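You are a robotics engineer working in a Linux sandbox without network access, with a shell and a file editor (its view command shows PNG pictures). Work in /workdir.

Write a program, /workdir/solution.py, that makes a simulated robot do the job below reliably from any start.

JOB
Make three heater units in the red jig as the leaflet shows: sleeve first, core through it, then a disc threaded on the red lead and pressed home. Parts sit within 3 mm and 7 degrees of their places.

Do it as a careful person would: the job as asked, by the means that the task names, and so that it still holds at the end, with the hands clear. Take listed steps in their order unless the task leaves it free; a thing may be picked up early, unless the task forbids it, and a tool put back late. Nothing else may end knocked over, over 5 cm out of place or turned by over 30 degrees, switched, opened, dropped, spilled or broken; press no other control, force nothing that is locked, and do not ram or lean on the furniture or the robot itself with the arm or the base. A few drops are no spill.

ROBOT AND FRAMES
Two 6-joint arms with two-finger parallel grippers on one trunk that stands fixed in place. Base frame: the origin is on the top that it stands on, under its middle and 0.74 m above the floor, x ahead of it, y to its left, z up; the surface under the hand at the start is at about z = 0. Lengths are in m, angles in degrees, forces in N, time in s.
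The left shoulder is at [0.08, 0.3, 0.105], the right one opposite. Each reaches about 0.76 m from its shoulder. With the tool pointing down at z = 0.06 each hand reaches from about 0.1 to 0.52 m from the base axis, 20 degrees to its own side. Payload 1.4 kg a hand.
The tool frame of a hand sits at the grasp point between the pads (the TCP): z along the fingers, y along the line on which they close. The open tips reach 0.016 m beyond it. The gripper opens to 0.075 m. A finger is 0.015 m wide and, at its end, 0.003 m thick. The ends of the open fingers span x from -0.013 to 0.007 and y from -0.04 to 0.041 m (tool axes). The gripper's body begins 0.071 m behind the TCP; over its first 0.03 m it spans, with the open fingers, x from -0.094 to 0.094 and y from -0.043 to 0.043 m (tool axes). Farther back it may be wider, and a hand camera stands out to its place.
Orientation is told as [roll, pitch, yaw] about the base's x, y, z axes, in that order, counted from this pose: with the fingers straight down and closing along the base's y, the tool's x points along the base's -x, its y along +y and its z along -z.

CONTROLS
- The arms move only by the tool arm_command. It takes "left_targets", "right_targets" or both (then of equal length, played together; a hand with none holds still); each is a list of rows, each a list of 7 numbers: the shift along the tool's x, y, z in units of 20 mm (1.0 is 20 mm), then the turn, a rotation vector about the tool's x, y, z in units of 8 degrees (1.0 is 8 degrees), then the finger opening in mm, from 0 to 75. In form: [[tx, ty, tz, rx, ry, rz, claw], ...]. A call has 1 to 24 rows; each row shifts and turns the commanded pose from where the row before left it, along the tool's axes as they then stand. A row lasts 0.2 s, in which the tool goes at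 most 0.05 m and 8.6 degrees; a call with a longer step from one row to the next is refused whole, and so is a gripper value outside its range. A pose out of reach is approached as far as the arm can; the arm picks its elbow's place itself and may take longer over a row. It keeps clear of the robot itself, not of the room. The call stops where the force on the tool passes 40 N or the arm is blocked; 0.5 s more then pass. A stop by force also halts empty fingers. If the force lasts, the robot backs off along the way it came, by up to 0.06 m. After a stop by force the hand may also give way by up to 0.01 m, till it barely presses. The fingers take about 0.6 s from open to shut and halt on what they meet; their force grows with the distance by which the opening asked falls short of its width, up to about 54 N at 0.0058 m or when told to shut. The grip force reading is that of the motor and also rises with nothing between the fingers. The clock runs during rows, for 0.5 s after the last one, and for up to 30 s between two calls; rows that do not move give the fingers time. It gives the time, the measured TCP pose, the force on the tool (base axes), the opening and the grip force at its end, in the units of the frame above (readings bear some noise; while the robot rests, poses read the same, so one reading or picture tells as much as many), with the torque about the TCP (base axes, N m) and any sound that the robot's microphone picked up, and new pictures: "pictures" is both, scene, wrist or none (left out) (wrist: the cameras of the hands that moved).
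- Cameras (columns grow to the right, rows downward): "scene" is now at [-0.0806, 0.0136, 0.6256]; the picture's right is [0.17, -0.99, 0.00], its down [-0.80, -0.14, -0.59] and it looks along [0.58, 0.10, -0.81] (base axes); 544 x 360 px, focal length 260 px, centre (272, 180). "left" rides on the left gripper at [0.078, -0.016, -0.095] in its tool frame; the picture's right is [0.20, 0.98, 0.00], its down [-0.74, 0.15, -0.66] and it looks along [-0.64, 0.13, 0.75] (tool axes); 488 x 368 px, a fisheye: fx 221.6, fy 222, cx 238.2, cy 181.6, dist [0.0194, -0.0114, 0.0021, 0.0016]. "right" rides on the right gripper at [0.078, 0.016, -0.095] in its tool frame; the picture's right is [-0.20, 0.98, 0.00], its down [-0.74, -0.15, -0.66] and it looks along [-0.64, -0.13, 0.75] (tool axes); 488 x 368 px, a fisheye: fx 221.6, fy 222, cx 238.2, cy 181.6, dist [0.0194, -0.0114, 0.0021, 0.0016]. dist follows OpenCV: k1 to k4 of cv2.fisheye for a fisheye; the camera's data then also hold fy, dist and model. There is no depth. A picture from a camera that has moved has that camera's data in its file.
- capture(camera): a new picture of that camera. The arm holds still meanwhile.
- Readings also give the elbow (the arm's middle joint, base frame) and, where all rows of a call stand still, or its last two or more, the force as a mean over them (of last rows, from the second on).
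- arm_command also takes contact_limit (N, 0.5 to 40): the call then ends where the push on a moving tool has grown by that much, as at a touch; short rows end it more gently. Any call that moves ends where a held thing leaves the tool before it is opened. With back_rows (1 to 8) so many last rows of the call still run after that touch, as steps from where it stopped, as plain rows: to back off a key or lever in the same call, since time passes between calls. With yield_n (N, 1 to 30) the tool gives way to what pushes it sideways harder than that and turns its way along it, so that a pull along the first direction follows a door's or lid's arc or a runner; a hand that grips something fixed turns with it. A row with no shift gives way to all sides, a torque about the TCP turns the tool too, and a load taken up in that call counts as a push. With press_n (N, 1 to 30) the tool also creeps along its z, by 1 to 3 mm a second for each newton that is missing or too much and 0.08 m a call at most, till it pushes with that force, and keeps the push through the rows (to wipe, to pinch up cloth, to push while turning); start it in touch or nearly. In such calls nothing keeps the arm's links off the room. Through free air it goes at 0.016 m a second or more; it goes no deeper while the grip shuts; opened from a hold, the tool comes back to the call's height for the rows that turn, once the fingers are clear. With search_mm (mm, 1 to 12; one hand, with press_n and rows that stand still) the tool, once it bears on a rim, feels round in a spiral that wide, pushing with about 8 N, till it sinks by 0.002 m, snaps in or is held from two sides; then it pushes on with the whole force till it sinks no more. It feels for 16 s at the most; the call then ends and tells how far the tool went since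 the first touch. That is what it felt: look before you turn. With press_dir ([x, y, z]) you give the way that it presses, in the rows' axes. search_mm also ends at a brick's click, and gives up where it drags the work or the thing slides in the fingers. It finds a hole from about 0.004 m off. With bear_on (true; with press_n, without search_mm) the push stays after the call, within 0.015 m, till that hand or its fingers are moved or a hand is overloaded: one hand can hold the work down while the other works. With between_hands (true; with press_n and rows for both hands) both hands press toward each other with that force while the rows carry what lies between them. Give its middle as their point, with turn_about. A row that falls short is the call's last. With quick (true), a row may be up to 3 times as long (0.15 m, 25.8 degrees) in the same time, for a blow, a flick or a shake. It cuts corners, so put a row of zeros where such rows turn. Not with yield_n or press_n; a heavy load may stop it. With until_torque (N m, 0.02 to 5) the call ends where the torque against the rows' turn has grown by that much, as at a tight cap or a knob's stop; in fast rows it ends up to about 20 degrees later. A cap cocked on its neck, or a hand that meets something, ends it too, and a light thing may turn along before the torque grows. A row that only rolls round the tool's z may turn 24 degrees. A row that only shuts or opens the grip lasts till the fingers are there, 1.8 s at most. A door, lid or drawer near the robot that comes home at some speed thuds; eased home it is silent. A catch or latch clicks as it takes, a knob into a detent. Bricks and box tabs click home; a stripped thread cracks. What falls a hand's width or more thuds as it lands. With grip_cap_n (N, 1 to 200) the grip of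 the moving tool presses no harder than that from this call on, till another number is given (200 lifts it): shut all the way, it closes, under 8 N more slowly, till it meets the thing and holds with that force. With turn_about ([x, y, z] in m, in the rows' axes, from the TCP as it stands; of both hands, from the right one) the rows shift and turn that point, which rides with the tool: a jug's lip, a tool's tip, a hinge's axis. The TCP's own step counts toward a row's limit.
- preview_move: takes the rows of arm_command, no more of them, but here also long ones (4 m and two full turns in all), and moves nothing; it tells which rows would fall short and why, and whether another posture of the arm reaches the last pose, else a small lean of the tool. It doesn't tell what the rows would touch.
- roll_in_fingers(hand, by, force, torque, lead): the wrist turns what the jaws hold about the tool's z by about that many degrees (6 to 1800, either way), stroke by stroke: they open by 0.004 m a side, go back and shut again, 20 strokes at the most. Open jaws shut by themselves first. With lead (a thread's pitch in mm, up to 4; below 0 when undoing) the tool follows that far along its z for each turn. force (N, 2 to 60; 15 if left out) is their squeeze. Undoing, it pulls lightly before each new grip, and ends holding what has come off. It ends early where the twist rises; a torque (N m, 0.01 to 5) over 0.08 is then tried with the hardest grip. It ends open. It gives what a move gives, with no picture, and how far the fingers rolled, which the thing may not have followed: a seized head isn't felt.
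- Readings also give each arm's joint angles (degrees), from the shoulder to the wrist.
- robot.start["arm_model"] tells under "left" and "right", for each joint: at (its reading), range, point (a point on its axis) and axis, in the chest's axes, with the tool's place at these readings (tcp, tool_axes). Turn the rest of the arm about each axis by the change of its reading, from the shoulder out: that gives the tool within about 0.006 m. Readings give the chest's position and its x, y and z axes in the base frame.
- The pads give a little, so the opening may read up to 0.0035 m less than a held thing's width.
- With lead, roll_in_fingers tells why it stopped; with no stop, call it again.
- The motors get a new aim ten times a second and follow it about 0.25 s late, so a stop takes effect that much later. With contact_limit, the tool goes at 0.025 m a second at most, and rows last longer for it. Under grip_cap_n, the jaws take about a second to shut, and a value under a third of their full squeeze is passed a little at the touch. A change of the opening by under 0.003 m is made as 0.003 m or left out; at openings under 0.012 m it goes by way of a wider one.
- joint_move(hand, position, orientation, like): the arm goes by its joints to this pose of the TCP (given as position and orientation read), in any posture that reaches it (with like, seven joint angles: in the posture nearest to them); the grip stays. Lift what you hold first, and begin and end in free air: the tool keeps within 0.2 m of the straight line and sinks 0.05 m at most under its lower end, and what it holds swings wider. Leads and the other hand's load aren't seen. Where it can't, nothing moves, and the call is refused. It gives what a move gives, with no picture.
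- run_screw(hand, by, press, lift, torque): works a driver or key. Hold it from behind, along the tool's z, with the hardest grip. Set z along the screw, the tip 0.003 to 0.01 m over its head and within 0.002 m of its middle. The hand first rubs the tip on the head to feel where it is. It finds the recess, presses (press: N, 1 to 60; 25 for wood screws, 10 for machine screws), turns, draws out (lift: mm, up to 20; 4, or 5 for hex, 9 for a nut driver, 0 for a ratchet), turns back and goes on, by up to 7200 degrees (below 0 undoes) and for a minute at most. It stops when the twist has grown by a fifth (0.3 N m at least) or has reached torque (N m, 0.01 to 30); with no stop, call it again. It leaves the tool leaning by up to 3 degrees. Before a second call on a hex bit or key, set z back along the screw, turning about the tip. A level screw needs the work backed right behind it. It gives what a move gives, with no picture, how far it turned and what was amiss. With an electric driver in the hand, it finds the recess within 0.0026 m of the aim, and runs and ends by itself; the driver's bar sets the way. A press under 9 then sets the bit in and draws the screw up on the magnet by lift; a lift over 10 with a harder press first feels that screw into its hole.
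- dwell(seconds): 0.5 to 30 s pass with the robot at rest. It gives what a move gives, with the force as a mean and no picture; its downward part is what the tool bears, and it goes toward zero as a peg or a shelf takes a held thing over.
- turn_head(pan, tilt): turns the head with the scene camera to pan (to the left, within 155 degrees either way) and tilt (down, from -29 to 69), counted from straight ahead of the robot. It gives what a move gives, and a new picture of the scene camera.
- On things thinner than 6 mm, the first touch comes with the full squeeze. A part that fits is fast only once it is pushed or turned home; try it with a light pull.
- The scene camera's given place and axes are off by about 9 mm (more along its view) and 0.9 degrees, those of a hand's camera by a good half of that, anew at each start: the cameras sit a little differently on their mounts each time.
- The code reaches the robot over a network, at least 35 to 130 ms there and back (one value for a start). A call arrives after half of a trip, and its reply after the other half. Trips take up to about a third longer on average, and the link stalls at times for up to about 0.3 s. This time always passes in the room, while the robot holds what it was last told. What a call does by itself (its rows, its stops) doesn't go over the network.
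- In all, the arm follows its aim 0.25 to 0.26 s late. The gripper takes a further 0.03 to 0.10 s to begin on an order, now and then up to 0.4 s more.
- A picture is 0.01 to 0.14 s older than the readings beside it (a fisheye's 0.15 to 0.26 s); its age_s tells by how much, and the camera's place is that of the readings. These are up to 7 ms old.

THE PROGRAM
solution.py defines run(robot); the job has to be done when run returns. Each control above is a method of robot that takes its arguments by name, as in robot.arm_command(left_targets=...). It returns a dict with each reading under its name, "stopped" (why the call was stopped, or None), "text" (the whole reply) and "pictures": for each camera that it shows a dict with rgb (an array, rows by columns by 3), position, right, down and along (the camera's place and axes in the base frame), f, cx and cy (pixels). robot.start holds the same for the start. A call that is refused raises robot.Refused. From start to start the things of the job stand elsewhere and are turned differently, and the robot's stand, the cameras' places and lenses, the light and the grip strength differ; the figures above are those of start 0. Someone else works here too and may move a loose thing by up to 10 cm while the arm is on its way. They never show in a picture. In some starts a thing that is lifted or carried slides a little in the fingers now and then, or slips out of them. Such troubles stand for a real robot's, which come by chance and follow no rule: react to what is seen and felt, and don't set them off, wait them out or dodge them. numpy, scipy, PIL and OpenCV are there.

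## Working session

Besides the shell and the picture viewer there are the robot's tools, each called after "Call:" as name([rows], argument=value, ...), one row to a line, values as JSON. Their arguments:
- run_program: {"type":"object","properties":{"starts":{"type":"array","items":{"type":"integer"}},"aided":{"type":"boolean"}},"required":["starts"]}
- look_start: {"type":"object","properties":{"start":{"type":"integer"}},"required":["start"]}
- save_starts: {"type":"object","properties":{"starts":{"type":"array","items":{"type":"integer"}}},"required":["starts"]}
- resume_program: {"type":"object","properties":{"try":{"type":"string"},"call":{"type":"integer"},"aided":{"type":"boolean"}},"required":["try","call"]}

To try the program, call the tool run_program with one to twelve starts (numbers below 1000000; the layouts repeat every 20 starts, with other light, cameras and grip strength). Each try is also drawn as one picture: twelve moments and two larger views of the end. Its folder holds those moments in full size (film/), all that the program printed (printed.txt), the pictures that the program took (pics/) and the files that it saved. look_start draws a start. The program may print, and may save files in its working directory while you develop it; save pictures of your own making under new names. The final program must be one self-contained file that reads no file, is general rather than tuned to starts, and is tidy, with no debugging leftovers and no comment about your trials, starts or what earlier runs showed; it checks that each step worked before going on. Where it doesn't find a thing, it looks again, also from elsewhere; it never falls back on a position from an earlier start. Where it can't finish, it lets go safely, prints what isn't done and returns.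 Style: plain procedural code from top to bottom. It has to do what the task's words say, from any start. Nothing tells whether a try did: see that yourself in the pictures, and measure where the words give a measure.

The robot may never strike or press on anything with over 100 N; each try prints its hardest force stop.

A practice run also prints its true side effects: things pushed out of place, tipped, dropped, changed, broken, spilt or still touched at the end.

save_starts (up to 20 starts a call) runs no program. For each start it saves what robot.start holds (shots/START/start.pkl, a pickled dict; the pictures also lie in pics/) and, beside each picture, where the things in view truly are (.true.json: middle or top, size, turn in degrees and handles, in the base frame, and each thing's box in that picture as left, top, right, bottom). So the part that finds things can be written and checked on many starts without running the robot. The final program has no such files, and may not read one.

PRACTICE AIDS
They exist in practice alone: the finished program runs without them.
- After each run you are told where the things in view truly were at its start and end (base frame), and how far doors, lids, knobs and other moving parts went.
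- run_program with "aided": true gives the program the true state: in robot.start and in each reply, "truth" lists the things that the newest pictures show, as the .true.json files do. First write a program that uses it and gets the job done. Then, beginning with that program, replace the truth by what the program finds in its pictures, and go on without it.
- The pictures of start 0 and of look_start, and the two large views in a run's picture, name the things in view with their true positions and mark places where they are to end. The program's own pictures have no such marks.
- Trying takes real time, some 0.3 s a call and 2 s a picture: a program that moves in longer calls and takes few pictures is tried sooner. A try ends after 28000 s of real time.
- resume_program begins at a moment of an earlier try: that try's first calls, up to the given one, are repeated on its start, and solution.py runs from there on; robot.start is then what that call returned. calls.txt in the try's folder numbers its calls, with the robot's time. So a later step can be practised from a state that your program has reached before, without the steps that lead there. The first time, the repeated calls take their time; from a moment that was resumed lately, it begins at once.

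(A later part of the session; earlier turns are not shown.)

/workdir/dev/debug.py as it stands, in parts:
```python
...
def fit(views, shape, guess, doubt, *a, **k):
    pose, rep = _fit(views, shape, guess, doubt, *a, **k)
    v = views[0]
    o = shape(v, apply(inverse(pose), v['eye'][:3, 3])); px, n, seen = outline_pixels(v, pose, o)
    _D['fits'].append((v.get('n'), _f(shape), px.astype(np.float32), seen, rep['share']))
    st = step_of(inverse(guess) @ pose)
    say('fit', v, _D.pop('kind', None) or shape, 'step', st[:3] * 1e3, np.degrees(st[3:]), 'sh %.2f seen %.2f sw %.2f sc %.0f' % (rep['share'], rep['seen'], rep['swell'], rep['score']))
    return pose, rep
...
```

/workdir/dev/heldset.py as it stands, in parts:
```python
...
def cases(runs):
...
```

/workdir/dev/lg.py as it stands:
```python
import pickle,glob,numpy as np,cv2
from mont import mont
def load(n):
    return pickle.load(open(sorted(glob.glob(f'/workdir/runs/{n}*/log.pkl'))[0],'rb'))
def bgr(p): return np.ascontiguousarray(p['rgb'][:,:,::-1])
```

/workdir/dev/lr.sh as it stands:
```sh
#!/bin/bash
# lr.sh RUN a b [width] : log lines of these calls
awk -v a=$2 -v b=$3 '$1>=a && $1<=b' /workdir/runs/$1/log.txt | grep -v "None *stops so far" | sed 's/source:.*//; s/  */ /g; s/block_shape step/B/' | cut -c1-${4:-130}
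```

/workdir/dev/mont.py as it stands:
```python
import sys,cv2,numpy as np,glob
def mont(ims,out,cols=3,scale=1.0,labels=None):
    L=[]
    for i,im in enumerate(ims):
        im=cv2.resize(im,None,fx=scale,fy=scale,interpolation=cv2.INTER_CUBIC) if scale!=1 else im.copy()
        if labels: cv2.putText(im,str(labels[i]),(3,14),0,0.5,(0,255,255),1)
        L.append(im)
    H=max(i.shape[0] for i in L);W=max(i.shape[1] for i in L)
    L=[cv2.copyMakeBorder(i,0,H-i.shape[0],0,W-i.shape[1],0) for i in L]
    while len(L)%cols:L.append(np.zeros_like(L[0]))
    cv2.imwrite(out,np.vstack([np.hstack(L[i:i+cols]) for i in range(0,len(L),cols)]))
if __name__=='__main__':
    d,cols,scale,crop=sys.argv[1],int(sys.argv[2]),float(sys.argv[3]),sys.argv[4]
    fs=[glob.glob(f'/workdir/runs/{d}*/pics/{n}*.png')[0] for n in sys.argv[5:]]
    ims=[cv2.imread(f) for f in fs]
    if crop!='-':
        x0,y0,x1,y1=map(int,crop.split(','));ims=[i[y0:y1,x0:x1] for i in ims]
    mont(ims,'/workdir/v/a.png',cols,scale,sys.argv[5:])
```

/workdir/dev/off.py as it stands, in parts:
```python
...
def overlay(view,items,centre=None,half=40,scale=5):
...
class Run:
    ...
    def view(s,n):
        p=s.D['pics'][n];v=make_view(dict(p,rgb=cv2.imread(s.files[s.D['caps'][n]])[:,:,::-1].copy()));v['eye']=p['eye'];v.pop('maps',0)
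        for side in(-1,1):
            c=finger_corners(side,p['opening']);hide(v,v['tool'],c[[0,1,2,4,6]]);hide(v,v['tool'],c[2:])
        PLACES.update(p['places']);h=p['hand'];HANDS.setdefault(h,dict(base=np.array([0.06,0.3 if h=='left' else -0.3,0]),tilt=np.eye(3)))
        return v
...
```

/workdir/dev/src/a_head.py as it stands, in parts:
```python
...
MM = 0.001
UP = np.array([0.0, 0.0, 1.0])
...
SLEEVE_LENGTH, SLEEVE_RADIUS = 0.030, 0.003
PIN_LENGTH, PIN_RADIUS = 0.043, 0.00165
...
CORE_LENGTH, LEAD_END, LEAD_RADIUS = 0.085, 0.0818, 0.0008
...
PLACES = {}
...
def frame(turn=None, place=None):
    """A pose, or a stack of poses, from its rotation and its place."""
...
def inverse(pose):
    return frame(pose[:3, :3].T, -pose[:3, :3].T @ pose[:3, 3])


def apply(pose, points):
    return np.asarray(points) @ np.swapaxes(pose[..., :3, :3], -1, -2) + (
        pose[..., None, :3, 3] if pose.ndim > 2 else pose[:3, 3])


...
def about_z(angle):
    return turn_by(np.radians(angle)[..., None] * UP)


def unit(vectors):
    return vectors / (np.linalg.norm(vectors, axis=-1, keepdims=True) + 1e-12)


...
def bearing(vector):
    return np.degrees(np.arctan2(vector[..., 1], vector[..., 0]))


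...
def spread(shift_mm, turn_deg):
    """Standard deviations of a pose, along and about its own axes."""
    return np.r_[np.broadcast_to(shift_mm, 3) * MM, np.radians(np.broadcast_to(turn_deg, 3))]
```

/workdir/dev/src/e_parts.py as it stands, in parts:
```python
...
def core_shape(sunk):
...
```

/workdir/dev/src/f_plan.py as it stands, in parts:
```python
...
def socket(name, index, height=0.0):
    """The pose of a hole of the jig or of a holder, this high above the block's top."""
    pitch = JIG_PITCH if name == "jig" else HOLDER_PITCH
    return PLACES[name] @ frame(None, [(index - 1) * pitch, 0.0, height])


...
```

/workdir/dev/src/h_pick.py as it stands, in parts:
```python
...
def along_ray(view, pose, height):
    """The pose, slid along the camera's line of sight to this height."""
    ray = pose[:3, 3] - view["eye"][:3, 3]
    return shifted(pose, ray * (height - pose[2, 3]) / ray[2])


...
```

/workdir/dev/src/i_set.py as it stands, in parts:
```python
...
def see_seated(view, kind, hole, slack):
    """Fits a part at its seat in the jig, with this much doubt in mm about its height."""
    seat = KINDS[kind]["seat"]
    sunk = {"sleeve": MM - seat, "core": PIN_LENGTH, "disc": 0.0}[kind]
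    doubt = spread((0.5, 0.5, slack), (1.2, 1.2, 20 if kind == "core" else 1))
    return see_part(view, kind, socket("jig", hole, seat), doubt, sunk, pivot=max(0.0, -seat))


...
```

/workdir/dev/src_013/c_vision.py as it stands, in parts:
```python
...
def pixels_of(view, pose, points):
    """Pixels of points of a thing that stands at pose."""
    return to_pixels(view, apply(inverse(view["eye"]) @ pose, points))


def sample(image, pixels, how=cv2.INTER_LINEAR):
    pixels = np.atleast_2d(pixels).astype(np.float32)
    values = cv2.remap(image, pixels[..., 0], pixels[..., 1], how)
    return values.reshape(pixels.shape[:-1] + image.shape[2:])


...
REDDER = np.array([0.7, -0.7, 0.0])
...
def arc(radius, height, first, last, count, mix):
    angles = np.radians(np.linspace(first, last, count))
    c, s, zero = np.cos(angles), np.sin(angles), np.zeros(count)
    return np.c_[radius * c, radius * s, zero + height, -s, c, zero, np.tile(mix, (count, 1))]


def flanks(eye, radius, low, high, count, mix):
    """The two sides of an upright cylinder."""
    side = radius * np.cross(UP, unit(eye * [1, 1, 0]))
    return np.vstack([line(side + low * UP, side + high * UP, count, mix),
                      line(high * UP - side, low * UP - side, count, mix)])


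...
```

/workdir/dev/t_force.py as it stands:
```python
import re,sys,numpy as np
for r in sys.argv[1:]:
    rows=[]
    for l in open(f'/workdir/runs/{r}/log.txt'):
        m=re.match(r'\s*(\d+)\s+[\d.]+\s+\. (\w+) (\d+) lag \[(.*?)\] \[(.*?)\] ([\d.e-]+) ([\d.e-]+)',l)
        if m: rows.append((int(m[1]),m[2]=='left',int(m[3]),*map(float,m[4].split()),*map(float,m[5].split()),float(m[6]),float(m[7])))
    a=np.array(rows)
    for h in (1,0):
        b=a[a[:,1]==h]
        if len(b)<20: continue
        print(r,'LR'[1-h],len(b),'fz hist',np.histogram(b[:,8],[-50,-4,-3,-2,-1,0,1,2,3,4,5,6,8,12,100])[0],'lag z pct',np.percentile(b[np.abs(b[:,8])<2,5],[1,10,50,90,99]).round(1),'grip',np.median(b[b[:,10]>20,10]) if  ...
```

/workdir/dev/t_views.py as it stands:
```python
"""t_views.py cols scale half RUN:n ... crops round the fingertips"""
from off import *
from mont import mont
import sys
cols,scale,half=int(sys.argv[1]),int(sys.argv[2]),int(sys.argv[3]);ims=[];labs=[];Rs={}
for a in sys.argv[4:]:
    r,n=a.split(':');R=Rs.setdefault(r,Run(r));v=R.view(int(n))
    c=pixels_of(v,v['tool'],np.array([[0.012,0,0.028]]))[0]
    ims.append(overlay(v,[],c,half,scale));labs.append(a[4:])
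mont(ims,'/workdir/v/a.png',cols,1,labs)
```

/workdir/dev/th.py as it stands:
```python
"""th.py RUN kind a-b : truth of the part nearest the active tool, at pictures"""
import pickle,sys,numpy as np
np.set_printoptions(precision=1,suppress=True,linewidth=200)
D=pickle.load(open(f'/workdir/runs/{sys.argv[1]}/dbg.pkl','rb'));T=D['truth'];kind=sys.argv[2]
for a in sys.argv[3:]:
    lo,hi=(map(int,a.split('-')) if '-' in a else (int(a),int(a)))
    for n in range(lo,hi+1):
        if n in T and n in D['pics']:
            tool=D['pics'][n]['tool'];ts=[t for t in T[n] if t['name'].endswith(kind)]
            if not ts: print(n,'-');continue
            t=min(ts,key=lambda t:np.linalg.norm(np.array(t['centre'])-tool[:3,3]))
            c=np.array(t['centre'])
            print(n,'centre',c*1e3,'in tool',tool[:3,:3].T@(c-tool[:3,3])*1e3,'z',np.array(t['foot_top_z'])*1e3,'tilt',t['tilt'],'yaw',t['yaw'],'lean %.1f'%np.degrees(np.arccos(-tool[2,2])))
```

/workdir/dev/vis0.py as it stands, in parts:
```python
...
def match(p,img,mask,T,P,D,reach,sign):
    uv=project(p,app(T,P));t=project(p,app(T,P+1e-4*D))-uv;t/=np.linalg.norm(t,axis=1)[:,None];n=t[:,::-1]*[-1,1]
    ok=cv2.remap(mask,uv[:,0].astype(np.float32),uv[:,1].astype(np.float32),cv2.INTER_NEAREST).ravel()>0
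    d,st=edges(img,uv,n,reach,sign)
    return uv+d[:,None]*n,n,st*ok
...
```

```bash
cd /workdir/dev; cat > t_tip.py <<'P'
from heldset import *
JIG={'1':(0.327,0.08),'2':(0.327,-0.02),'3':(0.177,0.18),'4':(0.327,0.08),'15':(0.177,0.23)}
def end_shape(kind):
    radius,high,r0,h0={'sleeve':(SLEEVE_RADIUS,0.014,SLEEVE_RADIUS,0.0),'core':(PIN_RADIUS,0.022,0.8*MM,1.2*MM)}[kind]
    def shape(view,eye):
        f=bearing(eye)
        return np.vstack([flanks(eye,radius,(1.5 if kind=='sleeve' else 4)*MM,high,8,-REDDER),arc(r0,h0,f-45,f+45,8,-REDDER)])
    return shape
res=[]
for c in cases(['015_start%s'%k for k in JIG]):
    if c['kind']=='disc' or c['t']['tilt']>2: continue
    v=c['R'].view(c['n']);t=c['t'];kind=c['kind']
    guess=v['tool']@c['held']
    pose,rep=fit([v],end_shape(kind),guess,spread((0.01,1.2,3),(1,0.01,0.01)),blurs=(2,1.5,1))
    J=PLACES['jig'];jt=frame(about_z(-90),[*JIG[c['run'].split('start')[1]],0.032]);W=jt@inverse(J)
    L={'sleeve':0.030,'core':0.085}[kind];z=np.mean([t['centre'][2]-L/2,t['foot_top_z'][0]+0.0001*t['tilt'],t['foot_top_z'][1]-L-0.0001*t['tilt']])
    eye=W@v['eye'];p=along_ray({'eye':eye},W@pose,z)[:3,3];pr=(W@guess)[:3,3]
    h=unit((p-eye[:3,3])*[1,1,0]);s=np.cross(UP,h);d=(p-[*t['centre'][:2],z])*1e3;d0=(pr-[*t['centre'][:2],z])*1e3
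    el=np.degrees(np.arcsin(-unit(p-eye[:3,3])[2]))
    res.append((c['run'],c['pick'],kind,c['n'],el,d@h,d@s,d0@h,d0@s,d0[2],(z-0.032)*1e3,rep['share'],rep['swell'],t['tilt']))
import collections
g=collections.defaultdict(list)
for r in res: g[r[2],r[0],r[1]].append(r[4:])
for k,a in sorted(g.items()):
    a=np.array(a);print(k,len(a),'el %.0f ray: %.1f(%.1f) %.1f(%.1f) prior: %.1f %.1f z %.1f  sh %.2f sw %.2f tilt %.1f'%(a[:,0].mean(),np.median(a[:,1]),a[:,1].std(),np.median(a[:,2]),a[:,2].std(),*np.median(a[:,3:6],axis=0),a[:,7].mean(),a[:,8].mean(),a[:,9].mean()))
P
python3 t_tip.py
```

```text
('core', '015_start1', 4) 4 el 41 ray: 0.6(0.2) -0.0(0.3) prior: -0.8 0.0 z 0.3  sh 0.81 sw 0.09 tilt 0.5
('core', '015_start1', 5) 6 el 46 ray: 0.3(1.1) -0.2(0.7) prior: 0.1 -0.4 z -1.0  sh 0.91 sw 0.04 tilt 0.8
('core', '015_start1', 6) 2 el 46 ray: 1.5(0.2) -0.1(0.2) prior: 2.1 0.2 z -0.1  sh 0.86 sw 0.06 tilt 1.0
('core', '015_start1', 7) 2 el 47 ray: 0.2(0.4) -0.1(0.1) prior: -0.3 -0.0 z -1.9  sh 0.98 sw 0.08 tilt 0.0
('core', '015_start15', 5) 6 el 48 ray: 0.2(0.9) -1.1(0.7) prior: -0.6 -1.1 z 0.6  sh 0.96 sw 0.13 tilt 1.5
('core', '015_start15', 6) 1 el 41 ray: 0.8(0.0) -1.1(0.0) prior: 2.8 -1.7 z -2.3  sh 0.72 sw 0.17 tilt 0.0
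('core', '015_start2', 4) 2 el 40 ray: 1.9(0.0) -0.1(0.2) prior: 0.6 -0.0 z 0.7  sh 0.77 sw 0.13 tilt 1.0
('core', '015_start2', 5) 6 el 41 ray: 1.8(0.5) 0.2(0.3) prior: 3.0 0.6 z 0.3  sh 0.87 sw 0.14 tilt 0.8
('core', '015_start2', 6) 2 el 46 ray: 1.2(0.3) -0.2(0.4) prior: 2.7 0.4 z -0.6  sh 0.93 sw 0.13 tilt 0.0
('core', '015_start3', 4) 2 el 41 ray: 0.9(0.6) -0.4(0.3) prior: 1.4 -0.6 z -0.2  sh 0.85 sw 0.16 tilt 1.0
('core', '015_start3', 5) 2 el 48 ray: 0.5(1.3) 0.6(0.4) prior: 4.0 0.0 z -2.4  sh 0.87 sw 0.20 tilt 2.0
('core', '015_start3', 6) 12 el 59 ray: 1.5(0.4) 0.6(0.7) prior: 1.3 0.7 z -0.6  sh 0.95 sw 0.23 tilt 1.3
('core', '015_start4', 4) 2 el 39 ray: 2.1(0.3) -0.1(0.0) prior: 1.3 0.1 z -0.2  sh 0.65 sw 0.11 tilt 1.0
('core', '015_start4', 5) 2 el 44 ray: 2.6(0.5) -0.4(0.2) prior: 3.9 0.2 z -1.2  sh 0.80 sw 0.11 tilt 1.5
('core', '015_start4', 6) 4 el 41 ray: 1.5(0.4) 0.1(0.5) prior: 2.4 0.6 z -0.9  sh 0.73 sw 0.10 tilt 1.0
('sleeve', '015_start1', 1) 2 el 44 ray: 1.4(0.1) -0.0(0.5) prior: 0.0 0.1 z 0.7  sh 0.96 sw 0.53 tilt 1.0
('sleeve', '015_start1', 2) 4 el 44 ray: 1.0(0.3) -0.7(0.2) prior: -0.2 -0.5 z 0.2  sh 0.97 sw 0.49 tilt 1.2
('sleeve', '015_start1', 3) 4 el 44 ray: 1.1(0.3) -0.9(0.2) prior: 0.9 -0.7 z -0.5  sh 0.98 sw 0.48 tilt 1.2
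('sleeve', '015_start15', 1) 2 el 59 ray: 1.1(0.0) -0.3(0.3) prior: 0.6 -0.5 z -0.4  sh 0.92 sw 0.47 tilt 1.0
('sleeve', '015_start15', 2) 2 el 36 ray: 1.0(0.2) -0.4(0.2) prior: 2.7 -0.1 z -1.9  sh 0.93 sw 0.44 tilt 2.0
('sleeve', '015_start15', 3) 6 el 38 ray: 0.7(0.4) -0.1(0.2) prior: 3.1 0.5 z -1.7  sh 0.96 sw 0.59 tilt 1.5
('sleeve', '015_start2', 1) 6 el 43 ray: 1.2(0.3) -0.2(0.3) prior: 0.6 0.1 z -1.4  sh 0.94 sw 0.52 tilt 0.8
('sleeve', '015_start2', 2) 6 el 43 ray: 1.5(0.5) 0.3(0.3) prior: -0.0 0.5 z -0.7  sh 0.94 sw 0.54 tilt 1.0
('sleeve', '015_start2', 3) 6 el 43 ray: 1.7(0.7) -0.6(0.2) prior: 2.0 -0.2 z -1.2  sh 0.96 sw 0.55 tilt 0.7
('sleeve', '015_start3', 1) 2 el 40 ray: 1.7(0.1) -0.5(0.1) prior: 5.2 -0.9 z -2.3  sh 0.86 sw 0.68 tilt 1.0
('sleeve', '015_start3', 2) 2 el 54 ray: 1.4(0.1) -0.7(0.1) prior: 0.9 -0.7 z 0.1  sh 0.87 sw 0.78 tilt 1.5
('sleeve', '015_start3', 3) 4 el 43 ray: 1.6(0.2) -0.1(0.4) prior: 2.2 -0.2 z -0.5  sh 0.95 sw 0.63 tilt 1.2
('sleeve', '015_start4', 1) 6 el 42 ray: 1.7(0.7) -0.0(0.3) prior: -0.0 0.2 z 1.3  sh 0.94 sw 0.53 tilt 0.7
('sleeve', '015_start4', 2) 2 el 41 ray: 1.5(0.6) -0.8(0.2) prior: 1.7 -0.4 z -1.2  sh 0.91 sw 0.59 tilt 1.5
('sleeve', '015_start4', 3) 14 el 42 ray: 1.1(0.5) -0.6(0.3) prior: 0.5 -0.3 z -0.5  sh 0.95 sw 0.47 tilt 1.7
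```

```bash
cd /workdir/dev; cat > t_miss.py <<'P'
import pickle,re,sys,numpy as np
JIG={'1':(0.327,0.08),'2':(0.327,-0.02),'3':(0.177,0.18),'4':(0.327,0.08),'15':(0.177,0.23)}
for s,j in JIG.items():
    d=f'/workdir/runs/015_start{s}';D=pickle.load(open(d+'/dbg.pkl','rb'));ns=sorted(D['pics']);out={}
    for l in open(d+'/log.txt'):
        m=re.match(r'\s*(\d+).* INSERT (\w+).*above seat (\S+)',l)
        if not m: continue
        n=int(m[1]);k=m[2];p=ns[ns.index(n)-1];tool=D['pics'][p]['tool']
        ts=[t for t in D['truth'].get(p,[]) if t['name'].endswith(k)]
        if not ts: continue
        t=min(ts,key=lambda t:np.linalg.norm(np.array(t['centre'])-tool[:3,3]))
        if t['tilt']>2: continue
        c=(np.array(t['centre'][:2])-j)*1e3;c[1]=(c[1]+27.5)%55-27.5
        out.setdefault(k,[]).append('%+.0f%+.0f/%d:%s'%(*c,t['tilt'],'IN' if float(m[3])<3 else '%.0f'%float(m[3])))
    for k,v in out.items(): print(s,k,' '.join(v))
P
python3 t_miss.py
```

```text
1 sleeve +0-2/1:IN -3+0/2:15 -3+2/2:IN -3+2/2:15 -2+1/2:IN
1 core -2+0/1:41 -1+1/0:IN -2+1/1:41 -1-1/0:41 +0+0/0:IN -2+1/1:IN
1 disc +0-1/1:IN +2+2/0:IN +1+1/1:IN
2 sleeve -1-1/1:15 -1+0/1:15 +0+0/2:IN +0-2/1:15 -1-1/1:15 +1-1/1:IN -2+0/1:15 -2+0/1:15 -1+1/1:IN
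2 core -1-1/1:IN +0-1/0:41 -2+0/1:41 -1+0/1:IN -2+0/0:IN
2 disc +0+0/1:31 +3-1/2:IN +2+2/1:IN -1-1/0:IN
3 sleeve -2+0/1:IN -3+1/2:15 -4+1/2:IN
3 core -5+3/2:27 -1+0/1:42 -5+0/1:21 -6+0/2:27 -4+1/1:27 -5-2/1:IN
3 disc +0+0/1:34 +1-2/2:IN +0-2/0:7
4 sleeve -1-2/1:15 -1-2/1:15 -1+0/1:IN -2+1/2:IN -3+1/1:15 -3+1/2:15 +0+2/1:19 -3+0/2:15 -3+2/2:15 -1-2/2:15 +0+2/2:IN
4 core -2+0/0:IN -2+0/0:IN -11+1/1:20
4 disc +4+2/1:IN -1-1/1:IN
15 sleeve -1-1/1:IN -3+1/2:14 +2-3/1:15 +2-3/2:15 +1-1/2:IN
15 core -1+1/2:27 -2+1/1:41 -1+1/1:IN
15 disc +1+0/1:IN
```

```bash
cd /workdir/dev; cat > t_lead.py <<'P'
from off import *
import re
from mont import mont
JIG={'1':(0.327,0.08),'2':(0.327,-0.02),'3':(0.177,0.18),'4':(0.327,0.08),'15':(0.177,0.23)}
ims=[];labs=[]
for s,j in JIG.items():
    R=Run('015_start'+s);L=open(R.d+'/log.txt').read().split('\n');want=None
    for l in L:
        m=re.search(r'> set_in disc.*hole:(\d)',l)
        if m: want=int(m[1])
        m=re.match(r'\s*(\d+).*fit pic\d+ core',l)
        if m and want is not None:
            n=int(m[1]);v=R.view(n);p,r=see_seated(v,'core',want,0.2);S=socket('jig',want)
            tip=(inverse(S)@p@[0,0,CORE_LENGTH,1])[:3]*1e3;mid=(inverse(S)@p@[0,0,CORE_LENGTH/2,1])[:3]*1e3
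            hole=np.array([j[0],j[1]-(want-1)*0.055]);t=min([t for t in R.D['truth'][n] if t['name'].endswith('core')],key=lambda t:np.linalg.norm(t['centre'][:2]-hole))
            e=apply(inverse(p),v['eye'][:3,3])-CORE_LENGTH*UP
            print(s,n,'tip xy %.1f %.1f mid %.1f %.1f'%(tip[1],-tip[0],mid[1],-mid[0]),'true mid',(t['centre'][:2]-hole)*1e3,'tilt',t['tilt'],t['foot_top_z'],'sh %.2f el %.0f'%(r['share'],np.degrees(np.arcsin(unit(e)[2]))))
            if len(ims)<8: ims.append(overlay(v,[(core_shape(PIN_LENGTH),p,(0,255,0))],pixels_of(v,p,[[0,0,0.068]])[0],38,5));labs.append(s+':'+str(n))
            want=None
mont(ims,'/workdir/v/a.png',4,1,labs)
P
python3 t_lead.py
```

```text
1 847 tip xy 2.3 -0.8 mid 1.0 -0.9 true mid [ 0. -1.] tilt 0 [0.004, 0.089] sh 0.92 el 44
1 900 tip xy 3.7 2.5 mid 1.5 0.8 true mid [1. 1.] tilt 3 [0.004, 0.089] sh 0.91 el 42
1 951 tip xy 3.2 1.3 mid 1.3 0.3 true mid [0. 1.] tilt 2 [0.004, 0.089] sh 0.84 el 46
2 590 tip xy 3.2 -0.3 mid 1.1 -0.3 true mid [0. 0.] tilt 1 [0.004, 0.089] sh 0.87 el 42
2 687 tip xy 3.5 -0.6 mid 1.3 -0.3 true mid [0. 0.] tilt 1 [0.004, 0.089] sh 0.85 el 44
2 736 tip xy 1.8 -0.9 mid 0.8 -0.6 true mid [0. 0.] tilt 1 [0.004, 0.089] sh 0.91 el 42
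3 815 tip xy 2.9 -0.9 mid 1.3 -0.9 true mid [0. 0.] tilt 0 [0.004, 0.089] sh 0.86 el 46
3 921 tip xy 3.3 -1.8 mid 1.6 -0.9 true mid [ 1. -1.] tilt 3 [0.004, 0.089] sh 0.51 el 47
3 995 tip xy 2.1 -1.9 mid 1.2 -0.8 true mid [ 1. -1.] tilt 3 [0.004, 0.089] sh 0.36 el 49
4 832 tip xy 4.0 1.2 mid 1.7 0.3 true mid [1. 1.] tilt 2 [0.004, 0.089] sh 0.88 el 40
4 893 tip xy 1.4 -0.7 mid 0.8 -0.7 true mid [0. 0.] tilt 0 [0.004, 0.089] sh 0.80 el 45
15 811 tip xy 2.2 -2.0 mid 1.0 -0.9 true mid [0. 0.] tilt 1 [0.004, 0.089] sh 0.84 el 46
```

View /workdir/v/a.png

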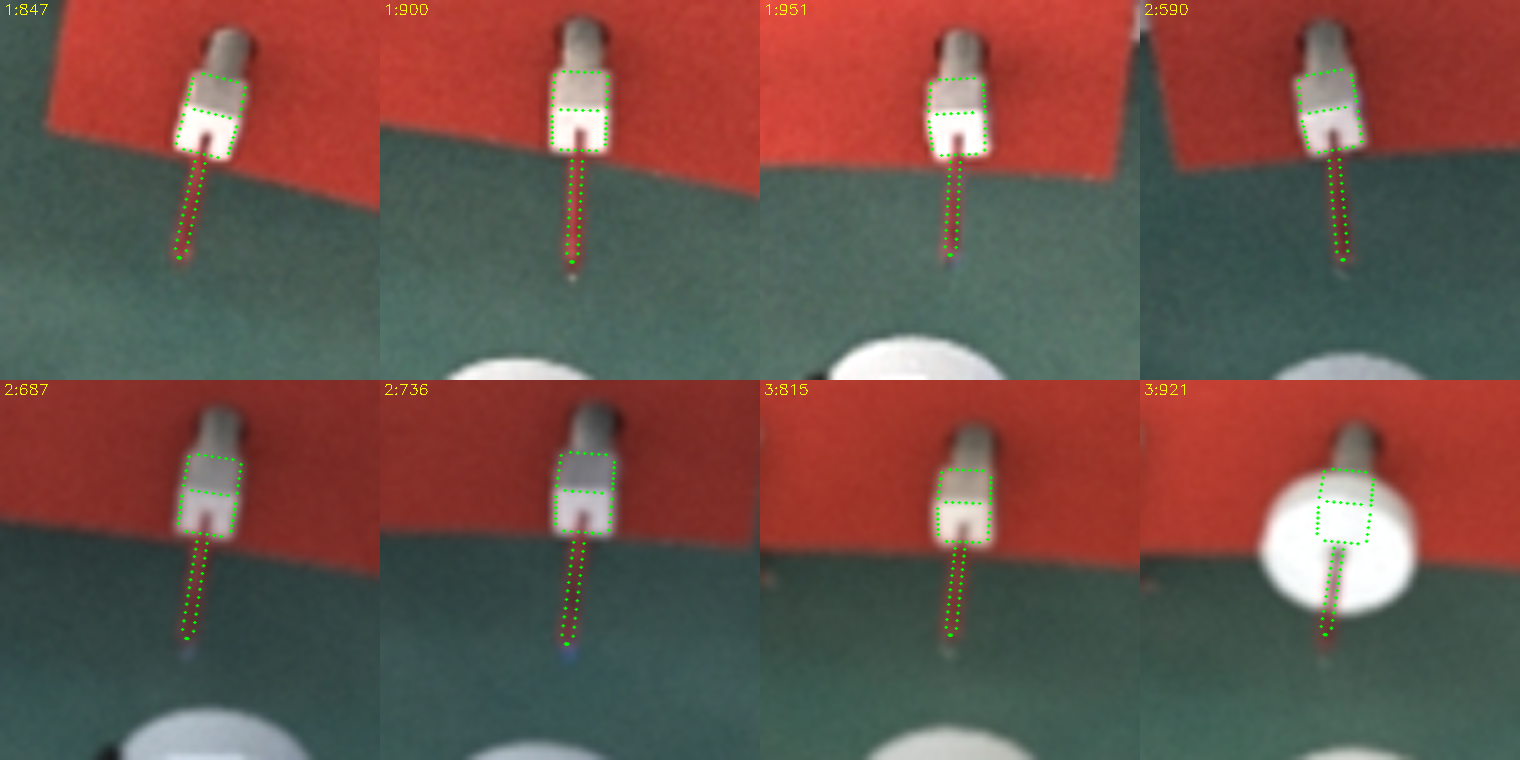

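```bash
cd /workdir/dev; cat > t_rect.py <<'P'
from off import *
from mont import mont
JIG={'1':(0.327,0.08),'2':(0.327,-0.02),'3':(0.177,0.18),'4':(0.327,0.08),'15':(0.177,0.23)}
ims=[];labs=[]
g=np.arange(-8,8.01,0.05)*MM
for mode in ('hole','top'):
  for s,j in JIG.items():
    R=Run('015_start'+s);acc=[];els=[]
    for n,p in R.D['pics'].items():
        if p.get('over')!='jig' or n not in R.D['truth']: continue
        v=None
        for k in range(3):
            hole=np.array([j[0],j[1]-(k-1)*0.055]);near=[t for t in R.D['truth'][n] if np.linalg.norm(t['centre'][:2]-hole)<0.03 and 'large' in t['name']]
            if mode=='hole' and near: continue
            if mode=='top' and not (len(near)==1 and near[0]['foot_top_z']==[0.016,0.046] and near[0]['tilt']<=1): continue
            if v is None: v=R.view(n)
            S=socket('jig',k,0.014*(mode=='top'));e=apply(inverse(S),v['eye'][:3,3])
            if abs(e[0])>0.07 or e[1]>-0.05: continue
            pts=np.stack(np.meshgrid(g,g[::-1],[0.0]),-1)[:,:,0]
            px=pixels_of(v,S,pts.reshape(-1,3)).reshape(len(g),len(g),2)
            if sample(v['clear'],px,cv2.INTER_NEAREST).min()==0: continue
            acc.append(sample(v['image'],px,cv2.INTER_CUBIC));els.append(np.degrees(np.arcsin(unit(e)[2])))
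    if not acc: im=np.zeros((len(g),len(g),3),np.uint8)
    else: im=np.clip(np.mean(acc,axis=0)*1.4,0,255).astype(np.uint8)[:,:,::-1].copy()
    for r in ((4.5,3.3) if mode=='hole' else (3,2.15)): cv2.circle(im,(160,160),int(r*20),(0,255,0),1)
    cv2.drawMarker(im,(160,160),(0,255,0),0,10)
    ims.append(im);labs.append('%s n%d el%.0f'%(s,len(acc),np.mean(els) if els else 0))
mont(ims,'/workdir/v/a.png',5,1,labs)
P
python3 t_rect.py
```

```text
(no output)
```

View /workdir/v/a.png

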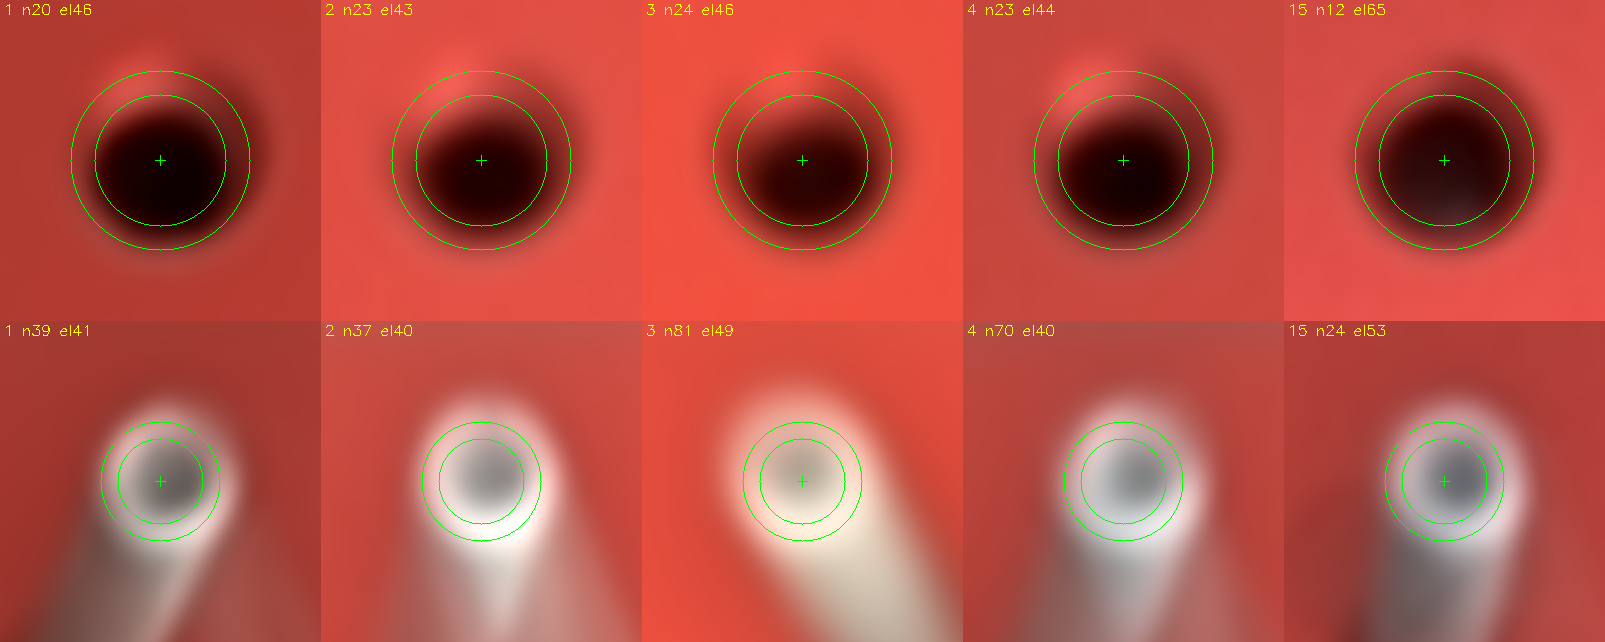

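```bash
cd /workdir/dev; grep -E "PREVIEW|choose" ../runs/015_start5/log.txt | cut -c1-220 | head -12; ./lr.sh 015_start3 876 885 | grep -v " \. "; python3 th.py 015_start3 disc 876-885; python3 show.py 015_start3 3 5 45 879 882 885
```

```text
 27  65.5 > choose_grip sleeve [0 1 2]
 29  74.2   PREVIEW right hand would fall short: row 1, 2 (row 1: joint 4 at its end (1 is at the shoulder); short by 0.317 m and 123.0 degrees; another posture
 29  74.2   PREVIEW right hand would fall short: row 1, 2 (row 1: the arm would meet the robot's body; short by 0.258 m and 86.0 degrees; another posture of the
 30  79.2   PREVIEW left hand would fall short: row 1, 2 (row 1: joint 4 at its end (1 is at the shoulder); short by 0.41 m and 86.0 degrees; another posture of
 31  83.8   PREVIEW right hand would fall short: row 1, 2 (row 1: joint 4 at its end (1 is at the shoulder); short by 0.295 m and 95.0 degrees; another posture 
 32  88.4   PREVIEW left hand would fall short: row 1, 2 (row 1: joint 4 at its end (1 is at the shoulder); short by 0.418 m and 108.0 degrees; another posture 
 33  92.9   PREVIEW right hand would fall short: row 1, 2 (row 1: joint 4 at its end (1 is at the shoulder); short by 0.317 m and 123.0 degrees; another posture
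 33  92.9   PREVIEW right hand would fall short: row 1, 2 (row 1: the arm would meet the robot's body; short by 0.296 m and 79.0 degrees; another posture of the
 33  92.9   PREVIEW right hand would fall short: row 1, 2 (row 1: the arm would meet the robot's body; short by 0.258 m and 86.0 degrees; another posture of the
876 888.0 fit pic876 B [-0.98 0.2 -1.4 ] [-0.87 0.43 0.21] sh 0.80 seen 0.99 sw -0.05 sc 110
876 888.0 INSERT disc offset [0. 0. 0.] above seat -1.2 lean 20
876 888.0 < set_in True
876 888.0 > press_home left
876 888.0 < press_home True
879 893.2 > is_seated left disc 1
880 893.2 fit pic880 B [1.08 0.64 1.19] [ 0.76 -0.48 -0.17] sh 0.73 seen 1.00 sw 0.15 sc 103
880 893.2 fit pic880 B [-0.94 2.63 -3.54] [ 0.81 -0.47 0.57] sh 0.73 seen 1.00 sw 0.12 sc 103
880 893.2 fit pic880 disc step [0.88 0.8 4.22] [-2.24 0.31 -0.04] sh 0.86 seen 1.00 sw -0.06 sc 49
882 898.5 fit pic882 B [ 1.16 -2.03 1.1 ] [0.4 0.28 0.22] sh 0.89 seen 1.00 sw 0.41 sc 106
882 898.5 fit pic882 B [-0.84 -0.03 -2.58] [0.41 0.24 0.78] sh 0.89 seen 1.00 sw 0.40 sc 106
882 898.5 fit pic882 disc step [0.97 2.14 5.04] [ 1.4 0.94 -0.06] sh 0.71 seen 1.00 sw 0.11 sc 30
885 905.6 fit pic885 B [-3.21 1.2 1.58] [-1.46 0.01 -0.03] sh 0.96 seen 0.78 sw 0.32 sc 89
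885 905.6 fit pic885 B [-9.15 -1.33 -0.92] [-1.45 -0.02 3.74] sh 0.96 seen 0.78 sw 0.32 sc 88
885 905.6 fit pic885 disc step [1.01 2.23 3.48] [-0.09 -2.42 0.03] sh 0.66 seen 1.00 sw 0.09 sc 28
885 905.6 < is_seated False
885 905.6 > take_stock disc
885 905.6 > survey left tray
876 centre [179. 179.  61.] in tool [ 2.2 -4.3  9.8] z [56. 65.] tilt 2 yaw -138.0 lean 18.3
880 centre [179. 179.  61.] in tool [ 14.8 -12.   80.2] z [56. 66.] tilt 3 yaw -137.0 lean 16.7
882 centre [179. 179.  61.] in tool [31.2 10.2 83.3] z [56. 66.] tilt 3 yaw -137.0 lean 5.7
885 centre [179. 179.  61.] in tool [ 31.  -12.9  81.7] z [56. 66.] tilt 3 yaw -137.0 lean 6.5Traceback (most recent call last):
  File "/workdir/dev/show.py", line 12, in <module>
    im=cv2.imread(files[caps[n]]);fits=[f for f in D['fits'] if f[0]==n]
                        ~~~~^^^
KeyError: 879
```

View /workdir/v/a.png

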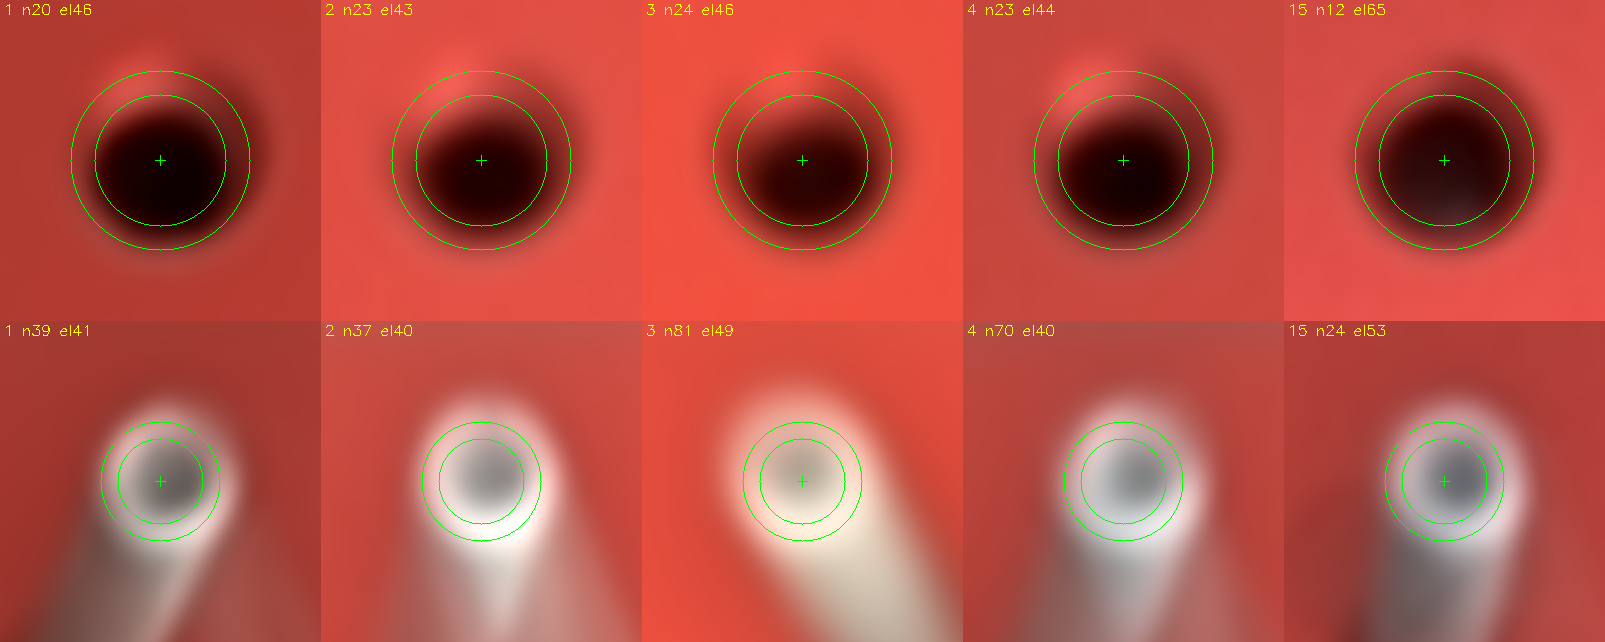

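```bash
cd /workdir/dev; python3 t_force.py $(cd ../runs; ls -d 01[0-4]_* | while read d; do [ -f $d/log.txt ] && echo $d; done) 2>&1 | cut -c1-150; python3 - <<'P'
import os;os.chdir('/workdir/dev')
from heldset import *
seen=set();L=[]
for c in cases(['015_start%s'%k for k in (1,2,3,4,15)]):
    if (c['run'],c['pick']) in seen: continue
    seen.add((c['run'],c['pick']));L.append('%s:%s:%d:%d'%(c['run'][9:],c['kind'][0],c['n'],c['t']['tilt']))
print(' '.join(L))
P
python3 t_views.py 4 4 48 015_start1:42 015_start3:50 015_start4:41 015_start15:43 015_start15:91 015_start3:182 015_start2:590 015_start4:832 2>&1 | tail -1
```

```text
Traceback (most recent call last):
  File "/workdir/dev/t_force.py", line 9, in <module>
    b=a[a[:,1]==h]
        ~^^^^^
IndexError: too many indices for array: array is 1-dimensional, but 2 were indexed
1:s:43:1 1:s:94:1 1:s:174:1 1:c:254:1 1:c:341:0 1:c:458:1 1:c:776:0 1:d:850:1 1:d:903:0 1:d:954:0 2:s:38:0 2:s:125:1 2:s:227:0 2:c:336:1 2:c:398:0 2:c:511:0 2:d:593:6 2:d:690:1 2:d:739:0 3:s:50:0 3:s:181:1 3:s:237:2 3:c:311:1 3:c:418:2 3:c:558:2 3:d:818:0 3:d:924:0 3:d:998:1 4:s:43:1 4:s:144:1 4:s:194:1 4:c:394:1 4:c:456:2 4:c:523:0 4:d:835:0 4:d:896:1 15:s:45:1 15:s:91:2 15:s:199:2 15:c:308:4 15:c:564:2 15:c:689:0 15:d:814:1
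KeyError: 42
```

```bash
cd /workdir/dev; python3 t_views.py 4 4 48 015_start1:43 015_start3:50 015_start4:43 015_start15:45 015_start15:91 015_start3:181 015_start2:590 015_start4:832 2>&1 | tail -1; for d in ../runs/01[1-3]_*; do python3 t_force.py $(basename $d) 2>/dev/null | cut -c1-150; done
```

```text
011_start0 L 32 fz hist [ 0  0  0  1 11 15  5  0  0  0  0  0  0  0] lag z pct [-50.4  -8.2  -0.6   1.7   2.2] grip 0
011_start0 R 29 fz hist [ 0  0  0  4 11 13  1  0  0  0  0  0  0  0] lag z pct [-4.7 -4.  -2.2 -1.1  0.1] grip 0
012_start0 L 31 fz hist [ 0  0  0  0  7 16  8  0  0  0  0  0  0  0] lag z pct [-50.6  -8.5  -1.5  -0.1   1.6] grip 0
012_start0 R 30 fz hist [ 0  0  0  3 13 11  3  0  0  0  0  0  0  0] lag z pct [-3.3 -1.8 -0.4  1.4  1.9] grip 0
013_start1 L 228 fz hist [ 0  0  0  6 68 82 16  7  6 12  7  9  6  9] lag z pct [-2.7 -2.1 -1.1  0.1  1. ] grip 57.0
013_start1 R 271 fz hist [  0   0   0  11  86 128  28   2   2   1   4   4   5   0] lag z pct [-1.9 -1.3  0.4  1.7  2.5] grip 57.0
013_start15 L 125 fz hist [ 0  0  0  6 46 55  8  1  0  0  1  0  2  6] lag z pct [-1.6 -0.8  0.4  2.5 55. ] grip 59.9
013_start15 R 232 fz hist [  0   0   0  15  87 103  18   2   2   2   2   1   0   0] lag z pct [-8.2 -0.4  1.   2.7 79.4] grip 60.0
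013_start5 L 547 fz hist [  0   0   0  16 193 265  26   4   3   0   5   3   2  30] lag z pct [-14.9  -3.7   5.7   9.3  10.4] grip 50.0
```

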